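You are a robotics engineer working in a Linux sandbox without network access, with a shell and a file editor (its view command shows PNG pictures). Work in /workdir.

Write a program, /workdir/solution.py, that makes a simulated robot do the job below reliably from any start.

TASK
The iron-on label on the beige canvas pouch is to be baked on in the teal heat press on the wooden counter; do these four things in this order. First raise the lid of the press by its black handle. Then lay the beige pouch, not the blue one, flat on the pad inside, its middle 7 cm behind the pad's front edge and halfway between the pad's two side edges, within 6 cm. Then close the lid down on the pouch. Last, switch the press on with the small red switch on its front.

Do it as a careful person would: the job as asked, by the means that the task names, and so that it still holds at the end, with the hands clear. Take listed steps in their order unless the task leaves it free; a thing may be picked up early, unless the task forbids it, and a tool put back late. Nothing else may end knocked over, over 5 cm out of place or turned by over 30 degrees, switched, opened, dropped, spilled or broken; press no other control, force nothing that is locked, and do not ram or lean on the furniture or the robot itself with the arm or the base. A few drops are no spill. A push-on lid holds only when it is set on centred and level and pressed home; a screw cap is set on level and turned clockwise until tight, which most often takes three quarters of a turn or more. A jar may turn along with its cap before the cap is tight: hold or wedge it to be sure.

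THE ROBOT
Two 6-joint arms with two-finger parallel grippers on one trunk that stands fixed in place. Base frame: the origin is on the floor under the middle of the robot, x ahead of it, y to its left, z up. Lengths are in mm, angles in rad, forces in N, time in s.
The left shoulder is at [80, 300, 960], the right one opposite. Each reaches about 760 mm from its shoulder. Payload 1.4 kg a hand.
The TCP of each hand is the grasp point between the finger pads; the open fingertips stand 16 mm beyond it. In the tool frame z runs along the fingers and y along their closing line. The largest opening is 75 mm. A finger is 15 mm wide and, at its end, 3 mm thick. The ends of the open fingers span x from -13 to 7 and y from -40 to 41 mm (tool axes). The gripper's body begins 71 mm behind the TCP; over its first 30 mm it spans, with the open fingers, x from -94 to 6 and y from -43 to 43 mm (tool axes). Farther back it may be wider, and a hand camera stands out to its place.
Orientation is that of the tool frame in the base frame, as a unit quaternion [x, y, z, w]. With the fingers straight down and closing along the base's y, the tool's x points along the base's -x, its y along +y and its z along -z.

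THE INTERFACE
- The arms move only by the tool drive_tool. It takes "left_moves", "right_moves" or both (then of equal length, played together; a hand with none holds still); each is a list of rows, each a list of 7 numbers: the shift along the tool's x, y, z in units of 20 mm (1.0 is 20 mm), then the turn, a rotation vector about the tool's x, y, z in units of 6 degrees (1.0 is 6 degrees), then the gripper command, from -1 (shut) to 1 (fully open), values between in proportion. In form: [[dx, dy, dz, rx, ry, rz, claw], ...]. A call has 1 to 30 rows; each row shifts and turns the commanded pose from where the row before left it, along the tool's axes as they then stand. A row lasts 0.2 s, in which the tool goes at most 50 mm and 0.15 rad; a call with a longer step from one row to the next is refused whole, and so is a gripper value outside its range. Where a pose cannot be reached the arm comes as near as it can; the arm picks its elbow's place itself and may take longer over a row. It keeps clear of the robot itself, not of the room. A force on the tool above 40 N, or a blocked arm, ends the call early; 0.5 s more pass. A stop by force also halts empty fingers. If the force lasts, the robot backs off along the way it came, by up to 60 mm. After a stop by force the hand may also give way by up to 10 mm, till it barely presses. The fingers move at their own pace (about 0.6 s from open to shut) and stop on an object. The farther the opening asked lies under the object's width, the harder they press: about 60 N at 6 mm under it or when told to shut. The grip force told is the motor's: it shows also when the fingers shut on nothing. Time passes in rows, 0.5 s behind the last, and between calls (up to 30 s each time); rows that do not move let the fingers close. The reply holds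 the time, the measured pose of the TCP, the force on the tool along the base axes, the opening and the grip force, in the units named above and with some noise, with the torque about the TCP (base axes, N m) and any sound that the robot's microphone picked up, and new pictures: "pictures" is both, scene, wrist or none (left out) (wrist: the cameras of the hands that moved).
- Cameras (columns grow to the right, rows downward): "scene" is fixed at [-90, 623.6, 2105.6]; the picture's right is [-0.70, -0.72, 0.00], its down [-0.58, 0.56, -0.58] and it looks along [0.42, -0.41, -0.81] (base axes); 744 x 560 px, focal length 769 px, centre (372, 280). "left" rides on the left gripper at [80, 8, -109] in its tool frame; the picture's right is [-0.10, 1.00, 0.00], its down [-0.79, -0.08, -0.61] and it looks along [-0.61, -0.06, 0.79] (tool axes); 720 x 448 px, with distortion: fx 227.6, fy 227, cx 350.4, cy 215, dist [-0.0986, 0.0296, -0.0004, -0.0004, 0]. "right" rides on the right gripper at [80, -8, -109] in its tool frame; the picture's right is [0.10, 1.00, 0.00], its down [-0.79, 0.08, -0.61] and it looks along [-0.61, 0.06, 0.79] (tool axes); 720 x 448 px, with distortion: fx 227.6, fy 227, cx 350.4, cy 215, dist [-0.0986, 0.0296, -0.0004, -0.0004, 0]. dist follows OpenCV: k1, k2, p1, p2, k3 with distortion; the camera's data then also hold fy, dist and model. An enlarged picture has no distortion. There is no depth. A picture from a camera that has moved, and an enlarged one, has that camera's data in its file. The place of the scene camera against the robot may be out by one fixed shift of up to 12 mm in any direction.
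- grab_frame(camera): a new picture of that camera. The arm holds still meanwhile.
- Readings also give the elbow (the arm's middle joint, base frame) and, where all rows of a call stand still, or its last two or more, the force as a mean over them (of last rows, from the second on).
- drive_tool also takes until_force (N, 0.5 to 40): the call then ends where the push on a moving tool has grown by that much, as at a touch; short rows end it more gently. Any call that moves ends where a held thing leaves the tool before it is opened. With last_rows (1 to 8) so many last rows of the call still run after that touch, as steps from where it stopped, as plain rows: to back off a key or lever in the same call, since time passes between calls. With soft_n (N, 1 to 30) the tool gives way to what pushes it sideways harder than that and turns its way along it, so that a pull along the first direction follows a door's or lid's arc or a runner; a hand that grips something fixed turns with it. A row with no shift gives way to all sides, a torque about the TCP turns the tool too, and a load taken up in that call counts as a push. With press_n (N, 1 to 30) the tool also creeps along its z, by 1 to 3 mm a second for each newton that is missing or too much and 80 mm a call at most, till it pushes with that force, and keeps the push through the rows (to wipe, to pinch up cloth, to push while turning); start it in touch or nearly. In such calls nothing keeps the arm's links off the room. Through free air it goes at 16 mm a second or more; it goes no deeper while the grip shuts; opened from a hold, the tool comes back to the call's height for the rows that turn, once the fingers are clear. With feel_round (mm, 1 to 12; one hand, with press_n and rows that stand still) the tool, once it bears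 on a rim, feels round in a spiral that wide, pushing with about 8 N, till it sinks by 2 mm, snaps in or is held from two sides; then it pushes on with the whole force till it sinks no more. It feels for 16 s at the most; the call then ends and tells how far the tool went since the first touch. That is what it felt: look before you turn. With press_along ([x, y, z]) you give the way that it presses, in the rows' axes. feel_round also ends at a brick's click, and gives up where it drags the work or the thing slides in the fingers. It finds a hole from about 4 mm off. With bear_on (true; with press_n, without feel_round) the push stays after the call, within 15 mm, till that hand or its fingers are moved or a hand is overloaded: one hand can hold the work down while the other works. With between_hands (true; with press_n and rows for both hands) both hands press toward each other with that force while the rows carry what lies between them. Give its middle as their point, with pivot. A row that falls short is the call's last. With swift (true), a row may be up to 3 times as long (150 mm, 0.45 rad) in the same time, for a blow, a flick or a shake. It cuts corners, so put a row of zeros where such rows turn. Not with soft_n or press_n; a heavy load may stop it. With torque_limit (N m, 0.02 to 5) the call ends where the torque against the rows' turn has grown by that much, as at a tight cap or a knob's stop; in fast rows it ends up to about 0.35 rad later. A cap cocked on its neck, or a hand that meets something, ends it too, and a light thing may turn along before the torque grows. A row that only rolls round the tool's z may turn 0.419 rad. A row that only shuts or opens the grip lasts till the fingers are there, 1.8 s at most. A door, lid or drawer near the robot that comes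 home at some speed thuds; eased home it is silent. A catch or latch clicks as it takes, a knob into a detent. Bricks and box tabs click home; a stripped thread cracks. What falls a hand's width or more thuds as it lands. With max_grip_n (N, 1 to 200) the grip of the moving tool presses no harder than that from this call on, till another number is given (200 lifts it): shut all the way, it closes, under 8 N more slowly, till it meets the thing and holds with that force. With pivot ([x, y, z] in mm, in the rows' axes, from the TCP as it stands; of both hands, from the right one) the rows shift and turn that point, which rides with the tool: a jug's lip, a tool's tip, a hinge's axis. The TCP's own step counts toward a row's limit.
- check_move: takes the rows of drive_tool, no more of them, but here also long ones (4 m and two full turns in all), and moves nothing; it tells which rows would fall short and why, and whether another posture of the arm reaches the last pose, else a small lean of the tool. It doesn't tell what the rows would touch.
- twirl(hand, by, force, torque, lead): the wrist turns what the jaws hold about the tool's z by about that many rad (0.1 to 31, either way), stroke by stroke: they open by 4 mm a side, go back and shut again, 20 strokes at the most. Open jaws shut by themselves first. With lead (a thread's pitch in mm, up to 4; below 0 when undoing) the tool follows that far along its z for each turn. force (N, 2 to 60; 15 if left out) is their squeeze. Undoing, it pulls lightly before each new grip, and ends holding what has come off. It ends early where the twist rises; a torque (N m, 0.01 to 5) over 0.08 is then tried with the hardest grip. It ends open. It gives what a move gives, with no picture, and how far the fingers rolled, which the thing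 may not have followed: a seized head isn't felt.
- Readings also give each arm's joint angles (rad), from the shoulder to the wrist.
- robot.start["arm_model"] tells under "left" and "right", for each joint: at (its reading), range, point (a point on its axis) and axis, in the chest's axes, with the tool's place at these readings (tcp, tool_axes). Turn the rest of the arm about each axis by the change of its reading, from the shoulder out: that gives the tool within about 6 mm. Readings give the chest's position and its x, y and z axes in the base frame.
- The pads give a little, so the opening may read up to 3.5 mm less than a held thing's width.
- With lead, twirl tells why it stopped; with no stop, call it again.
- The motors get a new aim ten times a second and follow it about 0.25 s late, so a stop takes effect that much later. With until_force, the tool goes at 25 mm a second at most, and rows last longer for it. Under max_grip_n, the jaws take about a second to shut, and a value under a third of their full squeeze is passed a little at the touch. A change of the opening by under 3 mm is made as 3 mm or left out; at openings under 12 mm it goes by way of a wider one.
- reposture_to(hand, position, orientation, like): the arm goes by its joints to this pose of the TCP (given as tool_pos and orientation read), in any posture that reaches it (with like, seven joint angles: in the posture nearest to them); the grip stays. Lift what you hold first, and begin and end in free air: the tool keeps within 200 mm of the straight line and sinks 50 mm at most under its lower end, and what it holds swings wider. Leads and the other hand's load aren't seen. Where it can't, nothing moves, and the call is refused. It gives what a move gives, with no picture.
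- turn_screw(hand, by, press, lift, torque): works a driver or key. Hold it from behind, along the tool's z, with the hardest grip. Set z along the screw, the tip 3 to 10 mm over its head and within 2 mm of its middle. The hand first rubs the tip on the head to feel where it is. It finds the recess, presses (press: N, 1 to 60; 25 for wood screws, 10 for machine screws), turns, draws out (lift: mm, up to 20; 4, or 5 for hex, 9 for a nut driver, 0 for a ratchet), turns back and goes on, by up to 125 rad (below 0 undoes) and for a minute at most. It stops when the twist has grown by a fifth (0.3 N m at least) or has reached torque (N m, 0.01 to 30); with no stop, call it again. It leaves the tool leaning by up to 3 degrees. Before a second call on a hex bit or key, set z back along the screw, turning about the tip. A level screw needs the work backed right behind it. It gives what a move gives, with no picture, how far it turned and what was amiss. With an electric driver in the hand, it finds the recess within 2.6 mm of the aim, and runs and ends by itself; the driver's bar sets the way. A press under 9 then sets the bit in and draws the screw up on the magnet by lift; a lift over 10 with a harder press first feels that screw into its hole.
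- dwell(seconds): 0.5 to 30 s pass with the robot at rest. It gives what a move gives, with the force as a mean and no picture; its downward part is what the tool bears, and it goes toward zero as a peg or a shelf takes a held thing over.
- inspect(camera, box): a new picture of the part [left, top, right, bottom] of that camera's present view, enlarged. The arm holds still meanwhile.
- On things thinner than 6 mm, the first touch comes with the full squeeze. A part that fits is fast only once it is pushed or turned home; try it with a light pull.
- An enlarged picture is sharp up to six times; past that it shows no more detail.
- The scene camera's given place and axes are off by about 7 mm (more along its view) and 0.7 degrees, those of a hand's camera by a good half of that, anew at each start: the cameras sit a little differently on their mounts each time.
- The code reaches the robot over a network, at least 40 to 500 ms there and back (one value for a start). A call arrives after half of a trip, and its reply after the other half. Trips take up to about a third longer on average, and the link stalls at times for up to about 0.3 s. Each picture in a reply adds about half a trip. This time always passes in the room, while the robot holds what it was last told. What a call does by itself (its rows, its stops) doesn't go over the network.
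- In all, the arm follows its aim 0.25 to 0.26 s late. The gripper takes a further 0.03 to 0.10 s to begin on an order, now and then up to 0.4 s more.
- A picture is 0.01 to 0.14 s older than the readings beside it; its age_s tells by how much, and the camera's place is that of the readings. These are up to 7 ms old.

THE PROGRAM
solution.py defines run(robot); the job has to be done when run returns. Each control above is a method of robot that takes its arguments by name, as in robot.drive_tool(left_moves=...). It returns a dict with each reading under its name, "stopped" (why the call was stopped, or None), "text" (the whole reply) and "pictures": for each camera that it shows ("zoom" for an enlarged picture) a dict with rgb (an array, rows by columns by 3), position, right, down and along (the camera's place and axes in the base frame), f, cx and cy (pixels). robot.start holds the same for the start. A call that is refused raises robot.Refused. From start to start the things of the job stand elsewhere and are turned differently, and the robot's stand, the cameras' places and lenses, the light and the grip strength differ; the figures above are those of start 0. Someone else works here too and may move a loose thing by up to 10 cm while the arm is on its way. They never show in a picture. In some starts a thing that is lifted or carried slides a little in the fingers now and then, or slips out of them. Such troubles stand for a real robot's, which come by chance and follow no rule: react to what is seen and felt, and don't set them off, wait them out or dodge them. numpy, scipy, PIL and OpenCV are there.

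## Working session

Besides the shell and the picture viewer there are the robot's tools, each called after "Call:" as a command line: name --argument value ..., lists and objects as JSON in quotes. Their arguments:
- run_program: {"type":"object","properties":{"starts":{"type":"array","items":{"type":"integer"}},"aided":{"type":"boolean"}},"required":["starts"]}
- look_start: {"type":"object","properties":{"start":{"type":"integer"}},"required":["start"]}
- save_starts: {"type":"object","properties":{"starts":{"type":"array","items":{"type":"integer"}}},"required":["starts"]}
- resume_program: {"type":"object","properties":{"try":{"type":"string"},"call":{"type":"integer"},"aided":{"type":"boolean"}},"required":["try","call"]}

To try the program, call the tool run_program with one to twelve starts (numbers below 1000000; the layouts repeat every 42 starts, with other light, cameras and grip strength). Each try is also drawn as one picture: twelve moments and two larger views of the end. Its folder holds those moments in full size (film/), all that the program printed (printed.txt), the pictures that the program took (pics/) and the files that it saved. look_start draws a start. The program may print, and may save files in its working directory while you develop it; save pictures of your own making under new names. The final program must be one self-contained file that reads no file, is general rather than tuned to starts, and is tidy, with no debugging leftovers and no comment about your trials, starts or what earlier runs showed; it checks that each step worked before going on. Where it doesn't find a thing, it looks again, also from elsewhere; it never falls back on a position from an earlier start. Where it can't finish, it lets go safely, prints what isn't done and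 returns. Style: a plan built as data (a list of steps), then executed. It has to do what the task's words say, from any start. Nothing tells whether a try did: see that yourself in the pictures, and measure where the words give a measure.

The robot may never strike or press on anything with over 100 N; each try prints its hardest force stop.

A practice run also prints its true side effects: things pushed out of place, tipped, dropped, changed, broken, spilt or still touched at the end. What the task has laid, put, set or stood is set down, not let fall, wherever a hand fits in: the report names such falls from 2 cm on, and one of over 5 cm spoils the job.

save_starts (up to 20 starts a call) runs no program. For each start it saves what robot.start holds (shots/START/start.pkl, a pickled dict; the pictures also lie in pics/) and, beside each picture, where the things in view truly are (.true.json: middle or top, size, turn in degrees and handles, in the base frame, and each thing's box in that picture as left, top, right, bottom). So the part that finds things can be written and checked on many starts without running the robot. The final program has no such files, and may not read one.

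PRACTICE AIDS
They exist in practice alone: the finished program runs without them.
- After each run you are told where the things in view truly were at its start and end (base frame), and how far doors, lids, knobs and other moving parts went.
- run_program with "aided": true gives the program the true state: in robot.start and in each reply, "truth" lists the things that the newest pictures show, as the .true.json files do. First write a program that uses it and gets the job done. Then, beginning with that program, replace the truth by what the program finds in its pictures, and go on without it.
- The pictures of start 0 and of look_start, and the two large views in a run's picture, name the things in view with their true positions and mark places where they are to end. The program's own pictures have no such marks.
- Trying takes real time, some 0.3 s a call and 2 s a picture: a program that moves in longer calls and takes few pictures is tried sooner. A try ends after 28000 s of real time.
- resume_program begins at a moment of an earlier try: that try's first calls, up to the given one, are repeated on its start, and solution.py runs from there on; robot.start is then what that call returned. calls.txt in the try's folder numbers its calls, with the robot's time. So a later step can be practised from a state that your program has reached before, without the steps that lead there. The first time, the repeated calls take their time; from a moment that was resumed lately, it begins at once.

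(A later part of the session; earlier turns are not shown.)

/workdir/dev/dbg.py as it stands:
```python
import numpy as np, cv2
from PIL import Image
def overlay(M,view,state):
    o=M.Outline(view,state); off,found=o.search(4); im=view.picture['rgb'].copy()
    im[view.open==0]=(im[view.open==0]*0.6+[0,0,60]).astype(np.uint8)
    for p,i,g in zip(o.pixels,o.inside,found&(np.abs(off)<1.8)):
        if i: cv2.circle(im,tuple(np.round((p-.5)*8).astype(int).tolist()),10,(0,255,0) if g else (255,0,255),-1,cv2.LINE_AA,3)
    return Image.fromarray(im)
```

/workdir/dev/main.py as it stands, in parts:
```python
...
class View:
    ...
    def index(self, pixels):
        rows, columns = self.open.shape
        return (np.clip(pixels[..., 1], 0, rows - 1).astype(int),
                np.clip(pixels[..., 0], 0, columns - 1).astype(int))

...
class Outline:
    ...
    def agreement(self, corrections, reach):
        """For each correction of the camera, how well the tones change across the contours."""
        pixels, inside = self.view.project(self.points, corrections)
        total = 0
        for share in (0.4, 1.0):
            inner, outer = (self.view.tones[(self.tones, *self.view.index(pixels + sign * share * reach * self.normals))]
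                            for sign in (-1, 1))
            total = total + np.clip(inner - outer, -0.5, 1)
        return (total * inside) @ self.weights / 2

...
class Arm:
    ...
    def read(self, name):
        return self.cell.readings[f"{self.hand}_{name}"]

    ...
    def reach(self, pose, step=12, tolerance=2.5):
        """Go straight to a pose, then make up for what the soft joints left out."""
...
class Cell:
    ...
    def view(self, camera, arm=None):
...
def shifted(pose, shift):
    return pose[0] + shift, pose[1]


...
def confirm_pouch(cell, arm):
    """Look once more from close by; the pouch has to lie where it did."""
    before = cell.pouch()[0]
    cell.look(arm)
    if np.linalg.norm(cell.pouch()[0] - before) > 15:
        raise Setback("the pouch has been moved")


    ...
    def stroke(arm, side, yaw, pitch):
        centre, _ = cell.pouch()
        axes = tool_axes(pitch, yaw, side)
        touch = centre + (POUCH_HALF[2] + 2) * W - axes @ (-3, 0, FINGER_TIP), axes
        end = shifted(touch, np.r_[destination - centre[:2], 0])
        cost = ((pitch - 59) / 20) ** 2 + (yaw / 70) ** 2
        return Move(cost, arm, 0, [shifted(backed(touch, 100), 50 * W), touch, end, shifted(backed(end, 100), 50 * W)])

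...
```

```bash
cd /workdir; sed -n 480,960p dev/main.py
```

```text
    middle = eye + frame @ (MIDDLE - local_eye)
    frame = turn(W, np.arctan2(frame[1, 0], frame[0, 0]))
    return middle - frame @ MIDDLE, frame


def label_spots(view, state, level, u_range, v_range):
    """Where, on a level surface, a pale square lies within a warmer rim: (score, u, v, yaw).

    The other pouch's label lies within a bluer rim and so does not count.
    """
    cell = 4.0
    us, vs = np.arange(*u_range, cell), np.arange(*v_range, cell)
    grid = np.stack(np.meshgrid(us, vs, [level], indexing="ij"), -1).reshape(-1, 3)
    pixels, inside = view.project(grid, correction_in(state))
    red, green, blue = (view.sample(view.rgb[..., k], pixels).reshape(len(us), -1) + 5 for k in range(3))
    usable = (inside.reshape(red.shape) & (red > 75) & (green < 1.12 * red) & (green > 0.62 * red)
              & (blue < 1.25 * red)).astype(np.float32)
    paleness = np.log(blue) - 0.75 * np.log(red)

    def moments(kernel):
        share, first, second = (cv2.filter2D(usable * paleness ** power, -1, kernel / kernel.sum(),
                                             borderType=cv2.BORDER_CONSTANT) for power in range(3))
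        mean = first / np.maximum(share, 1e-3)
        return share, mean, np.sqrt(np.maximum(second / np.maximum(share, 1e-3) - mean ** 2, 0))

    a, b = np.mgrid[-27:28, -27:28] * cell
    scores, yaws = [], np.arange(0, 90, 7.5)
    for cos, sin in zip(np.cos(np.radians(yaws)), np.sin(np.radians(yaws))):
        distance = np.maximum(np.abs(a * cos + b * sin), np.abs(b * cos - a * sin))
        inner = moments((distance < LABEL_HALF - 5).astype(np.float32))
        rim = moments(((distance > LABEL_HALF + 5) & (distance < POUCH_HALF[1] - 2)).astype(np.float32))
        seen = np.minimum(inner[0], rim[0]).clip(0)
        scores.append((seen > 0.35) * seen ** 0.5 * (inner[1] - rim[1]) / (inner[2] + rim[2] + 0.08))
    scores = np.array(scores)
    spots = []
    for _ in range(3):
        k, i, j = np.unravel_index(scores.argmax(), scores.shape)
        if scores[k, i, j] > 0.5:
            spots.append((scores[k, i, j], us[i], vs[j], yaws[k]))
        scores[:, max(i - 15, 0):i + 16, max(j - 15, 0):j + 16] = 0
    return spots


def rim_colours(view, state, yaw):
    """Going outward along yaw: the change of colour from label to rim, and where a short side ends.

    None if too little of that side is in view.
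    """
    centre, axes = pouch_pose({**state, "pouch_yaw": yaw})
    correction = correction_in(state)
    eye = view.pose(correction)[0]
    press = stacked(model(without(POUCH_KEYS, state)))
    colours, visible = [], True
    for distance in (LABEL_HALF - 9, POUCH_HALF[1] - 10, POUCH_HALF[1] + 8):
        strip = [(distance + a, b, POUCH_HALF[2]) for a in (-3, 0, 3) for b in range(-45, 46, 3)]
        points = centre + np.array(strip) @ axes.T
        pixels, inside = view.project(points, correction)
        visible = visible & inside & (first_hit(eye, points - eye, press)[0] > 0.99)
        colours.append(np.log(view.rgb[view.index(pixels)] + 5))
    return np.median(np.diff(colours, axis=0)[:, visible], axis=1) if visible.sum() > 20 else None


def pouch_yaw(view, state):
    """Which way the pouch's length runs, given its label; None unless a beige rim is seen round it."""
    steps = [[], []]
    for quarter in range(4):
        changes = rim_colours(view, state, state["pouch_yaw"] + 90 * quarter)
        if changes is not None:
            (red, _, blue), further = changes
            if -0.6 < red < -0.02 and -0.45 < blue - red < -0.07:
                steps[quarter % 2].append(np.linalg.norm(further - 0.7 * further.mean()))
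    if sum(map(len, steps)) < 3:
        return None
    least = [min(pair) for pair in steps]
    if max(least) < 1.7 * min(least) + 0.005:
        return None
    return state["pouch_yaw"] + 90 * np.argmin(least)


def pouch_spread(shift, angle):
    return {"pouch_u": shift, "pouch_v": shift, "pouch_yaw": angle}


def shows_label(match, least, share=0.6):
    label = match.good[match.names == "label"]
    return label.sum() >= max(least, share * len(label))


def fit_label(view, guess, spread):
    """The best match near a guess, which may have taken the pouch's edge for the label's."""
    centre, axes = pouch_pose(guess)
    rims = (POUCH_HALF[1] - LABEL_HALF) * np.vstack([axes.T[:2], -axes.T[:2]])
    starts = [(centre, reaches) for reaches in REACHES] + [(centre + rim, REACHES[0]) for rim in rims]
    matches = [refine(view, {**guess, "pouch_u": u, "pouch_v": v}, without(CAMERA_KEYS, guess),
                      {**spread, **pouch_spread(40, 15)}, reaches) for (u, v, _), reaches in starts]
    return max(matches, key=lambda match: np.where(match.good, 1, -2) @ (match.names == "label"))


def find_pouch(view, state, spread):
    """A match with the beige pouch on the counter or on the pad, or None."""
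    state = without(POUCH_KEYS, state)
    surfaces = [(0.0, (state["edge"] - 80, 520), (-800, 200))]
    if state["lid"] > 20:
        surfaces.append((PAD_TOP, (PAD_FRONT - 90, PAD_BACK + 20), (-220, 220)))
    spots = [(*spot, level) for level, *ranges in surfaces
             for spot in label_spots(view, state, level + 2 * POUCH_HALF[2], *ranges)]
    for _, u, v, yaw, level in sorted(spots, reverse=True):
        match = fit_label(view, {**state, **dict(zip(POUCH_KEYS, (u, v, level + POUCH_HALF[2], yaw)))}, spread)
        match.state["pouch_yaw"] = pouch_yaw(view, match.state) if shows_label(match, 20) else None
        if match.state["pouch_yaw"] is not None:
            return match
    return None


# -------------------------------------------------------------------------------------- arms

class Chain:
    """An arm's six joints in the press's frame, from the robot's own model of them."""

    def __init__(self, start, hand, origin, frame):
        data = start["arm_model"][hand]
        chest = frame.T @ np.array(start["chest axes"]).T
        offset = (np.array(start["chest position"]) - origin) @ frame
        self.moving = [k for k, (low, high) in enumerate(data["range"]) if high > low]
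        self.home = np.array(data["at"])[self.moving]
        self.low, self.high = np.array(data["range"])[self.moving].T
        self.points = offset + np.array(data["point"])[self.moving] @ chest.T
        self.axes = np.array([unit(chest @ data["axis"][k]) for k in self.moving])
        self.tcp = offset + chest @ data["tcp"]
        self.tool = Rotation.from_matrix(chest @ np.array(data["tool_axes"]).T).as_matrix()
        self.straight = self.home[2] - angle_about(self.axes[1], *np.diff(self.points[1:4], axis=0))

    def forward(self, joints):
        """The tool's pose, and each joint's axis as a point and a direction."""
        spin, shift, points, axes = np.eye(3), np.zeros(3), [], []
        for point, axis, angle in zip(self.points, self.axes, joints - self.home):
            points.append(shift + spin @ point)
            axes.append(spin @ axis)
            spin = spin @ turn(axis, angle)
            shift = points[-1] - spin @ point
        return (shift + spin @ self.tcp, spin @ self.tool), np.array(points), np.array(axes)

    def give(self, joints, force):
        """How far the aims must lie beyond the soft joints for the tool to push with a force (N)."""
        (position, _), points, axes = self.forward(joints)
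        return np.cross(axes, position - points) @ force / 1000 / STIFFNESS

    def inverse(self, position, axes):
        """The joint angles for a pose, elbow up, or None if it is too far away."""
        at, about, across = self.points, self.axes, self.axes[1]
        wrist_home = at[5] + about[5] * ((at[4] - at[5]) @ about[5])
        spin = axes @ self.tool.T
        wrist = position + spin @ (wrist_home - self.tcp)
        swing = angle_about(about[0], wrist_home - at[0], wrist - at[0])
        back = turn(about[0], -swing)
        wrist, pointing = at[0] + back @ (wrist - at[0]), back @ spin @ about[5]
        yaw = ((np.arcsin(np.clip(pointing @ across, -1, 1)) - np.arcsin(about[5] @ across))
               * np.sign(np.cross(about[4], about[5]) @ across))
        tilt = angle_about(across, turn(about[4], yaw) @ about[5], pointing)
        span = wrist - turn(across, tilt) @ (wrist_home - at[3]) - at[1]
        upper, fore = at[2] - at[1], at[3] - at[2]
        cosine = (span @ span - upper @ upper - fore @ fore) / (2 * np.linalg.norm(upper) * np.linalg.norm(fore))
        if abs(cosine) > 1:
            return None
        elbow = np.arccos(cosine) - angle_about(across, upper, fore)
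        lift = angle_about(across, upper + turn(across, elbow) @ fore, span)
        rest = (turn(across, tilt) @ turn(about[4], yaw)).T @ back @ spin
        roll = angle_about(about[5], about[4], rest @ about[4])
        joints = self.home + [swing, lift, elbow, tilt - lift - elbow, yaw, roll]
        middle = (self.low + self.high) / 2
        return (joints - middle + np.pi) % (2 * np.pi) - np.pi + middle

    def margin(self, joints):
        """How far (rad) the joints are from their stops, and elbow and wrist from lining up."""
        to_stops = np.minimum(joints - self.low, self.high - joints)
        return min(to_stops.min(), to_stops[4] - 0.1, joints[2] - self.straight - 0.25)


class Arm:
    """One arm. Its poses are true ones: the readings with the corrections that its camera found."""

    def __init__(self, cell, hand):
        self.cell, self.hand = cell, hand
        self.chain = Chain(cell.robot.start, hand, cell.origin, cell.frame)
        self.offsets, self.shift, self.spin = np.zeros(6), np.zeros(3), np.eye(3)
        self.sightings = []
        outward = np.sign(self.chain.axes[0] @ W) * (1 if hand == "left" else -1)
        self.parked = PARKED * [outward, 1, 1, 1, 1, 1]
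        self.aim, self.aim_is_exact = self.joints, False
        self.opening = FULL_OPENING
        self.load = None
        self.way_back = None

    def read(self, name):
        return self.cell.readings[f"{self.hand}_{name}"]

    @property
    def joints(self):
        return np.array(self.read("joint angles"))[self.chain.moving]

    @property
    def pose(self):
        return self.pose_at(self.joints)

    def pose_at(self, joints):
        position, axes = self.chain.forward(joints + self.offsets)[0]
        return position + self.shift, self.spin @ axes

    def solve(self, pose, margin=0.02):
        joints = self.chain.inverse(pose[0] - self.shift, self.spin.T @ pose[1])
        if joints is None or self.chain.margin(joints - self.offsets) <= margin:
            return None
        return joints - self.offsets

    def correct(self, pose):
        """Take in the hand's pose as seen.

        Offsets of the joints explain what they can of all sightings; shift and spin make up the last one.
        """
        (position, axes), points, about = self.chain.forward(self.joints)
        slopes = np.block([[np.cross(about, position - points).T, np.eye(3)], [about.T, np.zeros((3, 3))]])
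        error = np.r_[pose[0] - position, rotation_vector(pose[1] @ axes.T)]
        self.sightings.append(np.column_stack([slopes, error]) / SIGHTING_ERRORS[:, None])
        system = np.vstack([*self.sightings, np.eye(9, 10) / READING_ERRORS[:, None]])
        self.offsets = np.linalg.lstsq(system[:, :-1], system[:, -1], rcond=None)[0][:6]
        position, axes = self.chain.forward(self.joints + self.offsets)[0]
        self.shift, self.spin = pose[0] - position, pose[1] @ axes.T

    def is_near(self, pose, distance, angle):
        position, axes = self.pose
        return (np.linalg.norm(pose[0] - position) < distance
                and np.linalg.norm(rotation_vector(axes.T @ pose[1])) < np.radians(angle))

    def spheres(self, joints, opening, tips=True):
        """Spheres that cover the arm from its elbow on: centres as seen from trunk and press, and radii."""
        (position, axes), at, _ = self.chain.forward(joints + self.offsets)
        wrist = at[5] + axes[:, 2] * ((at[4] - at[5]) @ axes[:, 2])
        links = np.vstack([np.linspace(at[2], at[3], 6), wrist, wrist + 1.8 * (at[4] - wrist)])
        hand = np.vstack(gripper_hulls(opening) + [[(85, 0, -113), (40, 0, -120), (-44, 0, -135)]])
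        radii = np.r_[np.full(len(links), 44), np.zeros(len(hand) - 3), 24, 15, 35]
        keep = np.r_[np.full(len(links), True), tips | (hand[:, 2] < -70) | (hand[:, 0] < -45)]
        spots = np.vstack([links - position, hand @ axes.T])[keep]
        return position + spots, position + self.shift + spots @ self.spin.T, radii[keep]

    def room(self, joints, opening, boxes, tips=True):
        """The gap between the arm and the nearest box, or the robot's trunk."""
        own, centres, radii = self.spheres(joints, opening, tips)
        return (np.minimum(distances(centres, boxes), distances(own, self.cell.trunk)) - radii).min()

    def aims(self, poses, step, pushes=None):
        """The joints' aims that take the tool through poses, step (mm) at a time, pushing as given (N).

        A joint sticks until its aim leads it by its slack, so each is led the way it is to go.
        """
        last, joints, force = self.pose, self.joints, np.zeros(3)
        lead, aims = np.clip(self.aim - joints, -MOST_LEAD, MOST_LEAD), []
        for pose, push in zip(poses, np.zeros((len(poses), 3)) if pushes is None else pushes):
            way = between(last, pose, step, min(0.13, step / 120), 6 * np.linalg.norm(push - force) / step)
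            for last, force in zip(way, np.linspace(force, push, len(way) + 1)[1:]):
                target = self.solve(last, margin=-0.2)
                if target is None:
                    raise Setback(f"the {self.hand} arm does not reach that far")
                lead = np.clip(lead + 10 * (target - joints), np.minimum(lead, -SLACK), np.maximum(lead, SLACK))
                joints = target
                aim = joints + lead + self.chain.give(joints, force)
                aims.append(np.clip(aim, self.chain.low + 0.005, self.chain.high - 0.005))
        return aims

    def drive(self, aims, **options):
        """Play the joints' aims as rows; why the arm stopped, or None."""
        rows, last = [], self.chain.forward(self.aim)[0]
        claw = 2 * self.opening / FULL_OPENING - 1
        for aim in aims:
            for position, axes in between(last, self.chain.forward(aim)[0], 48, 0.14):
                row = [*(position - last[0]) @ last[1] / 20, *np.degrees(rotation_vector(last[1].T @ axes)) / 6, claw]
                rows.append((np.round(row, 5).tolist(), aim))
                last = position, axes
        for first in range(0, len(rows), 30):
            moves, goals = zip(*rows[first:first + 30])
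            reply = self.cell.call("drive_tool", **{f"{self.hand}_moves": list(moves)}, **options)
            self.aim = self.joints if reply["stopped"] else goals[-1]
            self.aim_is_exact &= not reply["stopped"] and "out of reach" not in reply["text"]
            if reply["stopped"]:
                return reply["stopped"]
        return None

    def settle(self):
        """Rows count from the commanded pose, which a stop leaves in doubt: set it to where the tool is."""
        if not self.aim_is_exact:
            self.aim = self.joints
            reply = self.cell.call("reposture_to", hand=self.hand, position=self.read("tool_pos"),
                                   orientation=self.read("orientation"), like=self.read("joint angles"))
            self.aim_is_exact = not reply["stopped"]

    def follow(self, poses, step=25, pushes=None):
        stopped = self.drive(self.aims(poses, step, pushes))
        if stopped:
            raise Setback(stopped)

    def push(self, force, step):
        """Build up a force (N) where the tool is; a stop against what holds it is no fault."""
        self.drive(self.aims([self.pose], step, [force]))

    def reach(self, pose, step=12, tolerance=2.5):
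        """Go straight to a pose, then make up for what the soft joints left out."""
        for size in (step, 2, 2, 2):
            self.settle()
            self.follow([pose], size)
            if self.is_near(pose, tolerance, 1.5):
                return
        if not self.is_near(pose, tolerance + 9, 5):
            raise Setback(f"the {self.hand} hand does not get there")

    def grip(self, opening, force=200):
        self.opening = opening
        for _ in range(2):
            if not self.drive([self.aim], max_grip_n=force):
                break

    def route(self, goal, opening):
        """Joint angles along a free way to a goal: the direct one, or one by way of a tucked arm."""
        start = self.joints
        boxes = self.cell.obstacles(self.cell.state, [arm for arm in self.cell.arms if arm is not self])
        ends = [(self.pose_at(joints)[0], self.room(joints, opening, boxes)) for joints in (start, goal)]

        def is_free(joints):
            position = self.pose_at(joints)[0]
            wanted = min(30, *(room + 0.15 * np.linalg.norm(position - end) for end, room in ends))
            return self.room(joints, opening, boxes) > wanted - 3

        random = np.random.default_rng(0)
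        ways = [[start, goal]]
        for share in np.repeat(np.linspace(0.1, 1, 10), 25):
            vias = []
            for end in (start, goal):
                tucked = np.r_[end[0], PARKED[1:5], end[5]]
                via = end + share * random.uniform(0, 1.3, 6) * (tucked - end) + random.normal(0, 0.25 * share, 6)
                vias.append(np.clip(via, self.chain.low + 0.1, self.chain.high - 0.1))
            ways.append([start, *vias, goal])
        for way in sorted(ways, key=lambda way: np.linalg.norm(np.diff(way, axis=0), axis=1).sum()):
            path = np.vstack([np.linspace(a, b, int(np.abs(b - a).max() / 0.06) + 2)[1:]
                              for a, b in zip(way, way[1:])])
            if all(map(is_free, path[::5])) and all(map(is_free, path)):
                return path
        raise Setback(f"the {self.hand} arm has no free way")

    def travel(self, goal, opening):
        self.settle()
        path = self.route(goal, max(opening, self.opening))
        self.opening = opening
        self.follow([self.pose_at(joints) for joints in path], 42)

    def is_parked(self):
        return np.abs(self.joints - self.parked).max() < 0.3

    def park(self):
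        if not self.is_parked():
            self.travel(self.parked, self.opening)

    def let_go(self):
        """Put down what the hand holds, open it and draw it back from the work."""
        if self.way_back is None:
            return
        (poses, opening, retreat), self.way_back = self.way_back, None
        if poses and self.read("width") > EMPTY:
            self.drive(self.aims(poses, 12))
            self.push(np.zeros(3), 12)
        self.grip(opening)
        self.load = None
        position, axes = self.pose
        self.drive(self.aims([(position + shift, axes) for shift in retreat], 14))


# -------------------------------------------------------------------------------------- cell

Move = namedtuple("Move", "cost arm opening poses lids", defaults=[None])


class Cell:
    """The robot, and what it knows of the press and the pouch."""

    def __init__(self, robot):
        self.robot, self.readings, self.clicks = robot, dict(robot.start), 0
        self.origin, self.frame = self.locate_press()
        self.trunk = stacked([block(*corners, -self.origin @ self.frame, self.frame.T) for corners in TRUNK])
        self.arms = [Arm(self, hand) for hand in ("left", "right")]
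        self.tried = Counter()
        self.state = {"lid": 0.0, "switch": 0.0, "edge": -70.0}
        view = self.view("scene")
        fit = refine(view, self.state, self.state, camera_spread(10, 1), (7, 5, 4, 3)).state
        self.scene_correction = {key: fit[key] for key in CAMERA_KEYS}
        fit["edge"] = scan(view, fit, "edge", np.arange(-160, -20, 2.0))
        self.state["edge"] = refine(view, fit, fit, {"edge": 5}, (4, 3)).state["edge"]
        self.survey()

    def call(self, control, **arguments):
        reply = getattr(self.robot, control)(**arguments)
        self.readings.update(reply)
        self.clicks += "click" in reply["text"]
        return reply

    def picture(self, camera):
        return self.call("grab_frame", camera=camera)["pictures"][camera]

    def locate_press(self):
        """Seek the press with each camera, raising the hands between the rounds."""
        for _ in range(3):
            for camera in ("scene", "left", "right"):
                found = find_press(self.picture(camera))
                if found:
                    return found
            rise = {f"{hand}_moves": [[*Rotation.from_quat(self.readings[f"{hand}_orientation"]).inv()
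                                       .apply([-0.3, 0, 1]).tolist(), 0, 0, 0, 1]] * 4 for hand in ("left", "right")}
            self.call("drive_tool", **rise)
        raise Setback("the press is not to be seen")

    def view(self, camera, arm=None):
        picture = self.picture(camera)
        eye, axes = np.array(picture["position"]), camera_axes(picture)
        if arm is None:
            return View(picture, (eye - self.origin) @ self.frame, self.frame.T @ axes, MIDDLE)
        position, tool = arm.pose
        spin = tool @ Rotation.from_quat(arm.read("orientation")).as_matrix().T
        view = View(picture, position + spin @ (eye - arm.read("tool_pos")), spin @ axes, position)
        for hull in gripper_hulls(arm.read("width")) + ([] if arm.load is None else [arm.load]):
            view.hide(position + hull @ tool.T)
        return view

    def survey(self):
        """Measure lid and pouch with the scene camera; whether it saw the pouch."""
        view = self.view("scene")
        state = {**without(POUCH_KEYS, self.state), **self.scene_correction}
        state["lid"] = scan(view, state, "lid", [state["lid"], *np.arange(0, 58, 2.0)])
        match = refine(view, state, state, {"lid": 2}, (5, 4, 3))
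        if match.good[np.isin(match.names, ("lid", "leg", "bar"))].sum() >= 22:
            self.state["lid"] = match.state["lid"]
        held = any(arm.load is not None for arm in self.arms)
        match = None if held else find_pouch(view, {**state, "lid": self.state["lid"]}, {})
        if match:
            self.state.update({key: match.state[key] for key in POUCH_KEYS})
        return match is not None

    def look(self, arm):
        """Measure with the scene camera and the hand's: the hand's true pose, lid, switch and pouch."""
        seen = self.survey()
        view = self.view(arm.hand, arm)
        doubt = 10.0 if arm.sightings else 18.0
        spread = {**camera_spread(doubt, doubt / 4), "lid": 0.7}
        if seen:
            match = register(view, self.state, {**spread, **pouch_spread(2.5, 1)})
            if not shows_label(match, 0, 0.75):
                match = find_pouch(view, match.state, spread) or match
        else:
            match = register(view, without(POUCH_KEYS, self.state), spread)
            found = None if arm.load is not None else find_pouch(view, match.state, spread)
            if found is None and "pouch_u" in self.state:
                kept = refine(view, {**self.state, **match.state}, self.state,
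                              {**spread, **pouch_spread(3, 1.5)}, (9, 7, 5, 4))
                found = kept if shows_label(kept, 12) else None
            match = found or match
        if match.weights @ match.good < max(25, 0.35 * match.weights.sum()):
            raise Setback(f"the {arm.hand} hand's picture does not show the press clearly")
        (position, tool), correction = arm.pose, correction_in(match.state)
        arm.correct((position + correction[:3], Rotation.from_rotvec(np.radians(correction[3:])).as_matrix() @ tool))
        self.state = without(CAMERA_KEYS, match.state)
        return view, match

    def obstacles(self, state, arms=()):
        """The press, the counter, room for what else stands on it, and the given arms."""
        edge = state["edge"]
        boxes = model(state) + [
            block((edge, -2000, -900), (700, 2000, 0)),
            block((edge + 30, 230, 0), (700, 2000, 140)),
            block((edge, -2000, 0), (700, -490, 25)),
        ]
        for arm in arms:
            _, centres, radii = arm.spheres(arm.joints, arm.opening)
            boxes += [block(centre - 45, centre + 45) for centre in [*centres[radii > 0], arm.pose[0]]]
        return stacked(boxes)

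    def choose(self, plan, keys):
```

```bash
cd /workdir; sed -n 960,1410p dev/main.py
```

```text
    def choose(self, plan, keys):
        """Of the moves that plan makes from the keys, the one that suits an arm best: (cost, key, move)."""
        best, scenery = (np.inf, None, None), {}
        moves = [(move.cost + self.tried[plan.__name__, key], key, move)
                 for key in keys for move in [plan(*key)] if move]
        for cost, key, move in sorted(moves, key=lambda entry: entry[0]):
            if cost >= best[0]:
                break
            arm, postures = move.arm, []
            for pose in move.poses:
                postures.append(arm.solve(pose))
                if postures[-1] is None:
                    break
            if postures[-1] is None:
                continue
            margin = min(map(arm.chain.margin, postures))
            cost += 4 * max(0, 1 - margin / 0.35) ** 2 + 0.15 * np.abs(postures[0] - arm.joints).max()
            cost += 0 if arm.is_near(move.poses[0], 60, 10) else 1
            if cost >= best[0]:
                continue
            room = np.inf
            for joints, lid in zip(postures, move.lids or [self.state["lid"]] * len(postures)):
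                if lid not in scenery:
                    scenery[lid] = self.obstacles({**without(POUCH_KEYS, self.state), "lid": lid})
                room = min(room, arm.room(joints, move.opening, scenery[lid], tips=False))
            cost += 4 * max(0, 1 - room / 25) ** 2
            if room > 4 and cost < best[0]:
                best = cost, key, move
        return best

    def approach(self, plan, keys):
        """Take a hand to the viewpoint of the best move and look; choose again until the choice stands.

        Until that hand has looked, a move that seems a little too far may yet be within reach.
        """
        def nearer(*key):
            move = plan(*key)
            return move and move._replace(poses=[shifted(pose, 35 * unit(move.arm.chain.points[1] - pose[0]))
                                                 for pose in move.poses])

        looked = None
        for _ in range(4):
            _, key, move = self.choose(plan, keys)
            if move is None and looked is None:
                _, key, move = self.choose(nearer, keys)
            if move is None:
                raise Setback("no arm can reach it")
            if move.arm is looked and move.arm.is_near(move.poses[0], 60, 10):
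                self.tried[plan.__name__, key] += 0.4
                return key, move
            for arm in self.arms:
                if arm is not move.arm:
                    arm.park()
            try:
                move.arm.travel(move.arm.solve(move.poses[0]), move.opening)
                self.look(move.arm)
            except Setback:
                self.tried[plan.__name__, key] += 2
                raise
            looked = move.arm
        raise Setback("the view keeps changing")

    def pouch(self):
        if "pouch_u" not in self.state:
            raise Setback("the pouch is not where it was")
        return pouch_pose(self.state)


# ------------------------------------------------------------------------------------- steps

def shifted(pose, shift):
    return pose[0] + shift, pose[1]


def backed(pose, distance):
    return shifted(pose, -distance * pose[1][:, 2])


def swing_lid(cell, targets):
    """Take the handle between the jaws and lead it round the hinge to one of the angles, best the first."""
    way = np.sign(targets[0] - cell.state["lid"])
    depth = 4 if way > 0 else 9

    def on_bar(lid, side, yaw, pitch, tipping, v):
        axes = turn(V, np.radians(tipping * lid / LID_AIMS[0])) @ tool_axes(pitch, yaw, side, across=V)
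        return bar_at(lid) + v * V + depth * axes[:, 2], axes

    def handle(arm, target, side, yaw, pitch, tipping, v):
        lids = np.linspace(cell.state["lid"], target, 4)
        poses = [on_bar(lid, side, yaw, pitch, tipping, v) for lid in lids]
        cost = (((targets[0] - target) / 1.8) ** 2 + (yaw / 45) ** 2 + (v / 50) ** 2
                + (LID_AIMS[0] - tipping) / 60 + ((pitch - 15) / 30) ** 2)
        return Move(cost, arm, 56, [backed(poses[0], 90), *poses, backed(poses[-1], 80)], [lids[0], *lids, lids[-1]])

    def tangent(lid):
        return way * unit(np.cross(V, bar_at(lid) - HINGE))

    def lid_in_hand():
        return np.degrees(angle_about(V, BAR - HINGE, arm.pose[0] - offset - HINGE))

    def lead_to(end, step):
        lids = np.linspace(lid_in_hand(), end, 8)
        error = arm.pose[0] - on_bar(lids[0], *grip)[0]
        arm.follow([shifted(on_bar(lid, *grip), error) for lid in lids], step,
                   [LID_DRAG * tangent(lid) for lid in lids])

    keys = list(itertools.product(cell.arms, targets, (1, -1), range(-45, 46, 15), (0, 10, 20, 30),
                                  (-40, -20, 0, 20), (-25, 0, 25)))
    key, move = cell.approach(handle, keys)
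    arm, target, *grip = key
    arm.reach(backed(move.poses[1], 45), tolerance=5)
    cell.look(arm)
    if way < 0 and cell.state["lid"] > LID_OPEN and "pouch_u" in cell.state and not pouch_is_laid(cell, GOAL_ALLOWED):
        raise Undone("the pouch has been moved")
    move = handle(*key)
    arm.way_back = [], move.opening, [-75 * move.poses[1][1][:, 2]]
    arm.reach(move.poses[1], step=8, tolerance=4)
    arm.grip(0, force=20)
    if abs(arm.read("width") - BAR_WIDTH) > 6:
        raise Setback("the handle is not between the fingers")
    offset = arm.pose[0] - bar_at(cell.state["lid"])
    if way > 0:
        for force in CATCH_FORCES:
            if lid_in_hand() < 3:
                arm.push(force * (tangent(0) + 0.4 * U), 12)
        if lid_in_hand() < 3:
            raise Setback("the lid does not come free")
    arm.way_back = [], move.opening, [-75 * move.poses[-1][1][:, 2]]
    if way > 0:
        lead_to((lid_in_hand() + target) / 2, 20)
        lead_to(target, 14)
    else:
        for lid in (28, 8):
            if lid_in_hand() > lid:
                lead_to(lid, 20)
        lead_to(target, 5)
        arm.push(SHUTTING_FORCE * tangent(0), 5)
    arm.push(np.zeros(3), 20)
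    cell.state["lid"] = lid_in_hand()
    arm.let_go()
    cell.look(arm)


def search_pouch(cell):
    """If the pouch is not in view, clear the view; then look from above, part by part of the counter."""
    if "pouch_u" not in cell.state:
        clear_hands(cell)
    for spot in SEARCH_SPOTS:
        def gaze(arm, side, yaw, pitch, distance):
            pose = np.array(spot, float), tool_axes(pitch, yaw, side)
            return Move(((pitch - 45) / 20) ** 2 + (distance / 300), arm, 0,
                        [shifted(backed(pose, distance), -40 * pose[1][:, 0])])

        if "pouch_u" in cell.state:
            return
        cell.approach(gaze, list(itertools.product(cell.arms, (1, -1), range(-60, 61, 20), (30, 45, 60), (220, 300))))
    cell.pouch()


def confirm_pouch(cell, arm):
    """Look once more from close by; the pouch has to lie where it did."""
    before = cell.pouch()[0]
    cell.look(arm)
    if np.linalg.norm(cell.pouch()[0] - before) > 15:
        raise Setback("the pouch has been moved")


def slide_pouch(cell, destination):
    """Press the shut fingers on the pouch's middle and slide it along what it lies on."""
    def stroke(arm, side, yaw, pitch):
        centre, _ = cell.pouch()
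        axes = tool_axes(pitch, yaw, side)
        touch = centre + (POUCH_HALF[2] + 2) * W - axes @ (-3, 0, FINGER_TIP), axes
        end = shifted(touch, np.r_[destination - centre[:2], 0])
        cost = ((pitch - 59) / 20) ** 2 + (yaw / 70) ** 2
        return Move(cost, arm, 0, [shifted(backed(touch, 100), 50 * W), touch, end, shifted(backed(end, 100), 50 * W)])

    level = cell.state["pouch_w"]
    key, move = cell.approach(stroke, list(itertools.product(cell.arms, (1, -1), range(-60, 61, 15), SLIDE_PITCHES)))
    if cell.state["pouch_w"] != level:
        raise Setback("the pouch has been moved")
    arm = move.arm
    arm.reach(shifted(move.poses[1], 30 * W), step=20, tolerance=6)
    confirm_pouch(cell, arm)
    _, touch, end, away = stroke(*key).poses
    arm.way_back = [], 0, [60 * W]
    arm.reach(shifted(touch, 10 * W))
    press, none = -SLIDE_PRESS * W, np.zeros(3)
    arm.follow([touch, touch, end, end, shifted(end, 25 * W)], 7,
               [none, press, press + SLIDE_DRAG * unit(end[0] - touch[0]), none, none])
    arm.way_back = None
    arm.follow([away])
    cell.look(arm)


def pinch_pose(centre, axes, edge, side, yaw, pitch, v):
    """Jaws round the part of a pouch that overhangs the counter, and how far they overlap it."""
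    tool = tool_axes(pitch, yaw, side)
    ahead = turn(W, np.radians(yaw)) @ U
    corners = np.array([(-13, 0, FINGER_TIP), (7, 0, FINGER_TIP)]) @ tool.T
    position = np.array([edge - EDGE_GAP - corners[:, 0].max(), centre[1] + v, centre[2]])
    local, backward = (position + corners - centre) @ axes[:, :2], -ahead @ axes[:, :2]
    if (np.abs(local) > POUCH_HALF[:2] - 8).any():
        return None, 0
    overlap = ((POUCH_HALF[:2] - np.sign(backward) * local) / np.maximum(np.abs(backward), 1e-6)).min()
    far_end = (centre - position) @ ahead + np.abs(ahead @ axes) @ POUCH_HALF
    return (position + far_end * np.tan(np.radians(pitch)) * W, tool), overlap


def reach_between_jaws(centre, axes, position, flat):
    """How far a pouch reaches back from the fingertips, and how far the hand must draw back to pass it."""
    x, _, z = ((centre + POUCH_RIM @ axes.T - position) @ flat).T
    depth = FINGER_TIP - z
    return depth[(HAND_OUTLINE[0][0] < x) & (x < 14)].max(), (depth - np.interp(x, *HAND_OUTLINE, left=200)).max()


def laying_poses(hold, side, yaw, pitch):
    """Above and on the pad for a pouch held at `hold` (tool axes), and how far it stays short of the goal."""
    tool = tool_axes(pitch, yaw, side)
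    tips = np.array([(-13, 0, FINGER_TIP), (7, 0, FINGER_TIP)]) @ tool[0]
    u, v = GOAL - tool[:2] @ hold
    short = max(0, u + tips.max() + PAD_GAP - PAD_FRONT)
    w = PAD_TOP + POUCH_HALF[2] + (hold[2] + POUCH_HALF[0]) * np.sin(np.radians(pitch))
    down = np.array([u - short, v, w]), tool
    free = np.array([u - short, v, PAD_TOP + POUCH_HALF[2] + 4]), tool
    return [shifted(down, CARRY_HEIGHT * W), down, free, shifted(free, -90 * turn(W, np.radians(yaw)) @ U)], short


def best_laying(cell, arm, side, hold):
    def laying(yaw, pitch):
        poses, short = laying_poses(hold, side, yaw, pitch)
        return Move((short / 30) ** 2 + (pitch / 5) ** 2 + (yaw / 90) ** 2, arm, 34, poses)

    return cell.choose(laying, list(itertools.product(range(-60, 61, 10), (0, 4, 8))))


def pinching(cell, centre, arm, side, yaw, pitch, v):
    """The move that takes a pouch lying at centre by its overhang and lifts it over the counter."""
    axes, flat = cell.pouch()[1], tool_axes(0, yaw, side)
    pose, overlap = pinch_pose(centre, axes, cell.state["edge"], side, yaw, pitch, v)
    if overlap < 20:
        return None
    deepest, draw = reach_between_jaws(centre, axes, pose[0], flat)
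    if deepest > THROAT:
        return None
    hold = (centre - pose[0]) @ flat
    cost = (max(0, 32 - overlap) / 8) ** 2 + (pitch / 5) ** 2 + (hold[0] / 45) ** 2 + (yaw / 60) ** 2
    before = backed(pose, draw + PASSING_GAP)
    lifts = [shifted(pose, shift) for shift in ((0, 0, 15), (25, 0, 45), (60, 0, PAD_TOP + CARRY_HEIGHT))]
    return Move(cost, arm, 40, [shifted(backed(pose, 45), 120 * W), before, pose, *lifts])


def carry_pouch(cell, pinch, keys):
    """Pinch the pouch's overhang, carry it over counter and press, and set it down on the pad."""
    key, move = cell.approach(pinch, keys)
    arm, side = key[:2]
    arm.reach(shifted(move.poses[1], 65 * W), step=20, tolerance=8)
    confirm_pouch(cell, arm)
    move = pinch(*key)
    if move is None:
        raise Setback("the pouch no longer overhangs there")
    _, before, at, *lifts = move.poses
    centre, axes = cell.pouch()
    level = np.r_[1, 1, 0] * (at[0] - centre) + centre - at[0]
    arm.reach(shifted(before, level))
    arm.way_back = [], move.opening, [before[0] - at[0]]
    arm.reach(shifted(at, level), step=8)
    arm.reach(at)
    arm.grip(0)
    if not EMPTY < arm.read("width") < 10:
        raise Setback("the pouch is not between the fingers")
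    position, tool = arm.pose
    flat = tool_axes(0, np.degrees(np.arctan2(tool[1, 2], tool[0, 2])), side)
    hold = (centre - position) @ flat * (1, 0, 1)
    arm.load = hold + np.array(list(itertools.product((-1, 1), repeat=3))) * POUCH_HALF @ axes.T @ flat
    cell.state = without(POUCH_KEYS, cell.state)
    arm.way_back = [lifts[0], at], move.opening, [before[0] - at[0]]
    _, _, laying = best_laying(cell, arm, side, hold)
    if laying is None:
        raise Setback("the pad is out of reach")
    arm.follow(lifts, 12)
    arm.way_back = [*lifts[::-1], at], move.opening, [before[0] - at[0]]
    above, down, free, clear = laying.poses
    arm.reach(above, step=20, tolerance=6)
    cell.look(arm)
    if arm.read("width") < EMPTY:
        raise Setback("the pouch has slipped out")
    arm.reach(above, tolerance=4)
    arm.way_back = [down], laying.opening, [free[0] - down[0], clear[0] - down[0]]
    arm.follow([down], 6)
    arm.let_go()
    arm.follow([shifted(arm.pose, 90 * W)])
    cell.look(arm)


def move_pouch(cell):
    """Bring the pouch one stage on: to the counter's edge, from there to the pad, there to the goal."""
    if cell.state["lid"] < LID_OPEN - 6:
        raise Undone("the lid has come down")
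    search_pouch(cell)
    centre, axes = cell.pouch()
    if centre[2] > PAD_TOP:
        slide_pouch(cell, GOAL)
        return
    nominal = np.array([0, 0, 65.0])
    extra = {(arm, side): best_laying(cell, arm, side, nominal)[0] for arm in cell.arms for side in (1, -1)}
    keys = [(*grip, *rest) for grip in extra if extra[grip] < np.inf
            for rest in itertools.product(range(-45, 46, 15), (0, 4, 8), range(-75, 76, 15))]

    def pinch_from(spot, arm, side, *rest):
        move = pinching(cell, cell.pouch()[0] if spot is None else np.array(spot), arm, side, *rest)
        if move is None:
            return None
        sliding = 0 if spot is None else (SLIDE_COST + np.linalg.norm(spot - centre) / 100
                                          + (cell.state["edge"] + SAFE_INSIDE[0] - spot[0]) / 20)
        return move._replace(cost=move.cost + extra[arm, side] + sliding)

    def pinch(*key):
        return pinch_from(None, *key)

    across = np.abs(axes[1]) @ POUCH_HALF
    spots = [(cell.state["edge"] + inside, v, centre[2])
             for inside in SAFE_INSIDE for v in np.arange(-175 - across, -470 + across, -25)]
    _, key, _ = cell.choose(pinch_from, [(spot, *key) for spot in [None, *spots] for key in keys])
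    if key is None:
        raise Setback("no arm can take the pouch")
    if key[0] is None:
        carry_pouch(cell, pinch, keys)
    else:
        slide_pouch(cell, np.array(key[0][:2]))


def read_switch(cell, arm):
    view, match = cell.look(arm)
    scores = [Outline(view, {**match.state, "switch": angle}).agreement(correction_in(match.state), 3)
              for angle in (0.0, SWITCH_ON)]
    if abs(scores[1] - scores[0]) > 2:
        cell.state["switch"] = SWITCH_ON * np.argmax(scores)


def flip_switch(cell):
    """Slip the lower fingertip under the switch's lever and lift it."""
    opening = 64

    def shovel(arm, side, yaw, pitch):
        axes = tool_axes(pitch, yaw, side)
        tip = axes @ (-3, 0, FINGER_TIP) - (opening / 2 + 3) * np.sign(axes[2, 1]) * axes[:, 1]
        under = np.array([-7 - 10 * abs(np.sin(np.radians(yaw))), SWITCH_PIVOT[1], SWITCH_UNDER]) - tip, axes
        ahead = turn(W, np.radians(yaw)) @ U
        cost = ((pitch - 22) / 6) ** 2 + (yaw / 20) ** 2
        return Move(cost, arm, opening, [shifted(under, 35 * W - 70 * ahead), shifted(under, -32 * ahead), under,
                                         shifted(under, 24 * W)])

    key, move = cell.approach(shovel, list(itertools.product(cell.arms, (1, -1), range(-30, 31, 10), (18, 22, 26))))
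    arm, (back, before, under, _) = move.arm, move.poses
    arm.reach(shifted(before, 8 * W))
    read_switch(cell, arm)
    if switch_is_on(cell):
        arm.follow([back])
        return
    arm.reach(before, tolerance=2.5)
    arm.way_back = [], opening, [(back[0] - under[0]) * (1, 1, 0)]
    arm.reach(under, step=6, tolerance=3.5)
    clicks = cell.clicks
    for lift in SWITCH_LIFTS:
        if cell.clicks == clicks:
            arm.follow([shifted(under, lift * W)], 4, [SWITCH_FORCE * W])
    arm.let_go()
    read_switch(cell, arm)


def clear_hands(cell):
    for arm in cell.arms:
        arm.let_go()
    for arm in cell.arms:
        arm.park()
    cell.survey()


def lid_is_open(cell):
    return cell.state["lid"] > LID_OPEN


def pouch_is_laid(cell, tolerance=GOAL_AIMED):
    if "pouch_u" not in cell.state:
        return False
    centre, _ = cell.pouch()
    return centre[2] > PAD_TOP and np.linalg.norm(centre[:2] - GOAL) < tolerance


def lid_is_shut(cell):
    return cell.state["lid"] < LID_SHUT


def switch_is_on(cell):
    return cell.state["switch"] == SWITCH_ON


def hands_are_clear(cell):
    return all(arm.is_parked() for arm in cell.arms)


Step = namedtuple("Step", "name is_done act attempts")

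PLAN = [
    Step("raise the lid", lid_is_open, partial(swing_lid, targets=LID_AIMS), 5),
    Step("lay the beige pouch on the pad", pouch_is_laid, move_pouch, 14),
    Step("close the lid", lid_is_shut, partial(swing_lid, targets=(0.0,)), 5),
    Step("switch the press on", switch_is_on, flip_switch, 6),
    Step("take the hands away", hands_are_clear, clear_hands, 3),
]


def carry_out(cell, step):
    """Attempt a step until it is seen to be done; whether it is."""
    troubled = False
    for _ in range(step.attempts):
        try:
            if troubled:
                troubled = False
                clear_hands(cell)
            if step.is_done(cell):
                return True
            step.act(cell)
        except (Setback, cell.robot.Refused) as reason:
            print(f"{step.name}: {reason}; looking again")
            troubled = True
    return step.is_done(cell)


def execute(cell, plan):
    """Carry out the steps in their order, going back to one that has come undone; those left undone."""
    done, returns = 0, 3
    while done < len(plan) and returns >= 0:
        try:
            if not carry_out(cell, plan[done]):
                break
            done += 1
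        except Undone as reason:
            print(f"{plan[done].name}: {reason}; going back a step")
            done, returns = done - 1, returns - 1
    return plan[done:-1] + ([] if carry_out(cell, plan[-1]) else plan[-1:])


def run(robot):
    try:
        left = execute(Cell(robot), PLAN)
    except (Setback, robot.Refused) as reason:
        print(f"stopping: {reason}")
        left = PLAN
    print("not done: " + ", ".join(step.name for step in left) if left else "all steps are done")
```

```bash
cd /workdir; cp dev/main.py dev/main_v4.py; python - <<'EOF'
p='dev/main.py'
s=open(p).read()
old="""        total = 0
        for share in (0.4, 1.0):
            inner, outer = (self.view.tones[(self.tones, *self.view.index(pixels + sign * share * reach * self.normals))]
                            for sign in (-1, 1))
            total = total + np.clip(inner - outer, -0.5, 1)
"""
new="""        total = 0
        for step in (0.4 * reach * self.normals, reach * self.normals):
            inner, outer = (self.view.tones[(self.tones, *self.view.index(pixels + sign * step))] for sign in (-1, 1))
            total = total + np.clip(inner - outer, -0.5, 1)
"""
assert old in s
s=s.replace(old,new)
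old="""    confirm_pouch(cell, arm)
    _, touch, end, away = stroke(*key).poses
    arm.way_back = [], 0, [60 * W]
    arm.reach(shifted(touch, 10 * W))
    press, none"""
new="""    confirm_pouch(cell, arm)
    arm.way_back = [], 0, [60 * W]
    arm.reach(shifted(stroke(*key).poses[1], 10 * W))
    confirm_pouch(cell, arm)
    _, touch, end, away = stroke(*key).poses
    press, none"""
assert old in s
s=s.replace(old,new)
open(p,'w').write(s)
EOF
awk 'length>120' dev/main.py | wc -l; python -m pyflakes dev/main.py 2>&1 | head; cat dev/wrap.py; cat dev/sm.sh
```

```text
0
python3.13: No module named pyflakes
"""development wrapper: logs around main.py"""
import sys, time, functools, traceback
sys.path.insert(0,'/workdir/dev')
sys.modules.pop('main',None)
import numpy as np, main as M
from dbg import overlay
np.set_printoptions(precision=1,suppress=True,linewidth=220)
LOG=open('log.txt','w') if not getattr(sys,'offline',0) else sys.stdout
def log(*a): print(*a,file=LOG,flush=True)
def fmt(x):
    if isinstance(x,M.Arm): return x.hand
    if isinstance(x,(tuple,list)): return '('+' '.join(fmt(y) for y in x)+')'
    if isinstance(x,(float,np.floating)): return '%.1f'%x
    return str(x)
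def st(s): return ' '.join('%s=%.1f'%(k.replace('pouch_','p'),v) for k,v in s.items() if k not in M.CAMERA_KEYS and k!='edge')
N=[0]; TR={}
def truth(cell):
    out=''
    for t in cell.readings.get('truth') or []:
        if t['name']=='heat press lid':
            TR['lid']=t['now']; v=M.unit(t['axis']); u=np.array([v[1],-v[0],0]); TR['A']=np.column_stack([u,v,M.W]); TR['O']=np.array(t['pivot'])-TR['A']@M.HINGE
    for t in cell.readings.get('truth') or []:
        if t['name']=='heat press power switch': TR['sw']=t['now']
        if t['name']=='canvas pouch' and 'O' in TR:
            c=(np.array(t['centre'])-TR['O'])@TR['A']
            if abs(c[0]-387)>15: out+=' pouch %s yaw %.0f tilt %s'%(c,(t['yaw']-np.degrees(np.arctan2(TR['A'][1,0],TR['A'][0,0])))%180,t['tilt'])
    return (' | TRUE lid %s sw %s'%(TR.get('lid'),TR.get('sw'))+out) if TR else ''
_call=M.Cell.call
def call(self,control,**kw):
    N[0]+=1; r=_call(self,control,**kw)
    ex=[l for l in r['text'].split('\n') if not l.startswith(('left_','right_','time_s','chest','stops so far')) and 'joints allow' not in l and l.strip()]
    if ex and control!='grab_frame': log('     #%d'%N[0],[e[:200] for e in ex])
    return r
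M.Cell.call=call
_aims=M.Arm.aims
def aims(self,poses,*a,**k):
    self.target=poses[-1] if poses else None; return _aims(self,poses,*a,**k)
M.Arm.aims=aims
_drive=M.Arm.drive
def drive(self,aims,**kw):
    r=_drive(self,aims,**kw); p,R=self.pose; t=getattr(self,'target',None) or (p,R); self.target=None
    log('  #%d %s t=%.0f %s p'%(N[0],self.hand[0],self.cell.readings['time_s'],sys._getframe(1).f_code.co_name[:4]+'/'+sys._getframe(2).f_code.co_name[:6]),p,'err',p-t[0],np.degrees(M.rotation_vector(R@t[1].T)),'w',self.read('width'),'F',np.round(self.read('contact_force')),'lead',np.degrees(self.aim-self.joints),'m %.2f'%self.chain.margin(self.joints),truth(self.cell))
    return r
M.Arm.drive=drive
_settle=M.Arm.settle
def settle(self):
    if self.aim_is_exact: return
    p0=self.pose; j0=self.joints; f=self.pose_at(j0); t0=self.cell.readings['time_s']
    _settle(self); p,R=self.pose
    log('  SETTLE #%d'%N[0],self.hand,'dt %.1f'%(self.cell.readings['time_s']-t0),'moved',p-p0[0],np.degrees(M.rotation_vector(R@p0[1].T)),'dj',np.degrees(self.joints-j0),'fk-read',f[0]-p0[0],np.degrees(M.rotation_vector(f[1]@p0[1].T)))
M.Arm.settle=settle
_look=M.Cell.look
def look(self,arm):
    try: view,m=_look(self,arm)
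    except M.Setback as e: log('LOOK FAILED',N[0],e); raise
    log('LOOK #%d'%N[0],arm.hand,'d',M.correction_in(m.state),'tot',arm.pose[0]-arm.chain.forward(arm.joints)[0][0],np.degrees(M.rotation_vector(arm.pose[1]@arm.chain.forward(arm.joints)[0][1].T)),'good %.0f/%.0f'%(m.weights@m.good,m.weights.sum()),'label %d/%d'%(m.good[m.names=='label'].sum(),(m.names=='label').sum()),st(self.state),truth(self))
    if not getattr(sys,'offline',0): overlay(M,view,m.state).save('ov%03d.jpg'%N[0],quality=85)
    return view,m
M.Cell.look=look
_survey=M.Cell.survey
def survey(self):
    r=_survey(self); log('  survey #%d'%N[0],r,st(self.state),truth(self)); return r
M.Cell.survey=survey
_choose=M.Cell.choose
def choose(self,plan,keys):
    t=time.process_time(); r=_choose(self,plan,keys); log('CHOOSE',plan.__name__,'%.2f'%r[0],fmt(r[1]),r[2] and 'base %.2f margin %.2f'%(r[2].cost,min(r[2].arm.chain.margin(r[2].arm.solve(p)) for p in r[2].poses)),'cpu %.1f'%(time.process_time()-t)); return r
M.Cell.choose=choose
_co=M.carry_out
def co(cell,step):
    log('=====',step.name); return _co(cell,step)
M.carry_out=co
def pr(*a): print(*a); log('!!!',*a)
M.print=pr
def run(robot):
    try: M.run(robot)
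    except Exception: log(traceback.format_exc()); raise
#!/bin/bash
# short summary of the logs of one run_program call: sm.sh 017
for d in /workdir/runs/$1_*; do echo "--- $(basename $d): $(grep -o 't=[0-9]*' $d/log.txt | tail -1) $(grep -c 'CHOOSE stroke' $d/log.txt | awk '{print $1/2}') slides, blocked $(grep -c 'was blocked' $d/log.txt), $(grep -o 'pouch \[.*' $d/log.txt | tail -1) $(grep -o 'TRUE lid.* sw [-0-9.]*' $d/log.txt | tail -1)"; grep -h '^!!!\|stopped\|out of reach\|FAILED\|Error\|thud' $d/log.txt | grep -v 'was blocked\|all steps are done' | cut -c1-170; done
```

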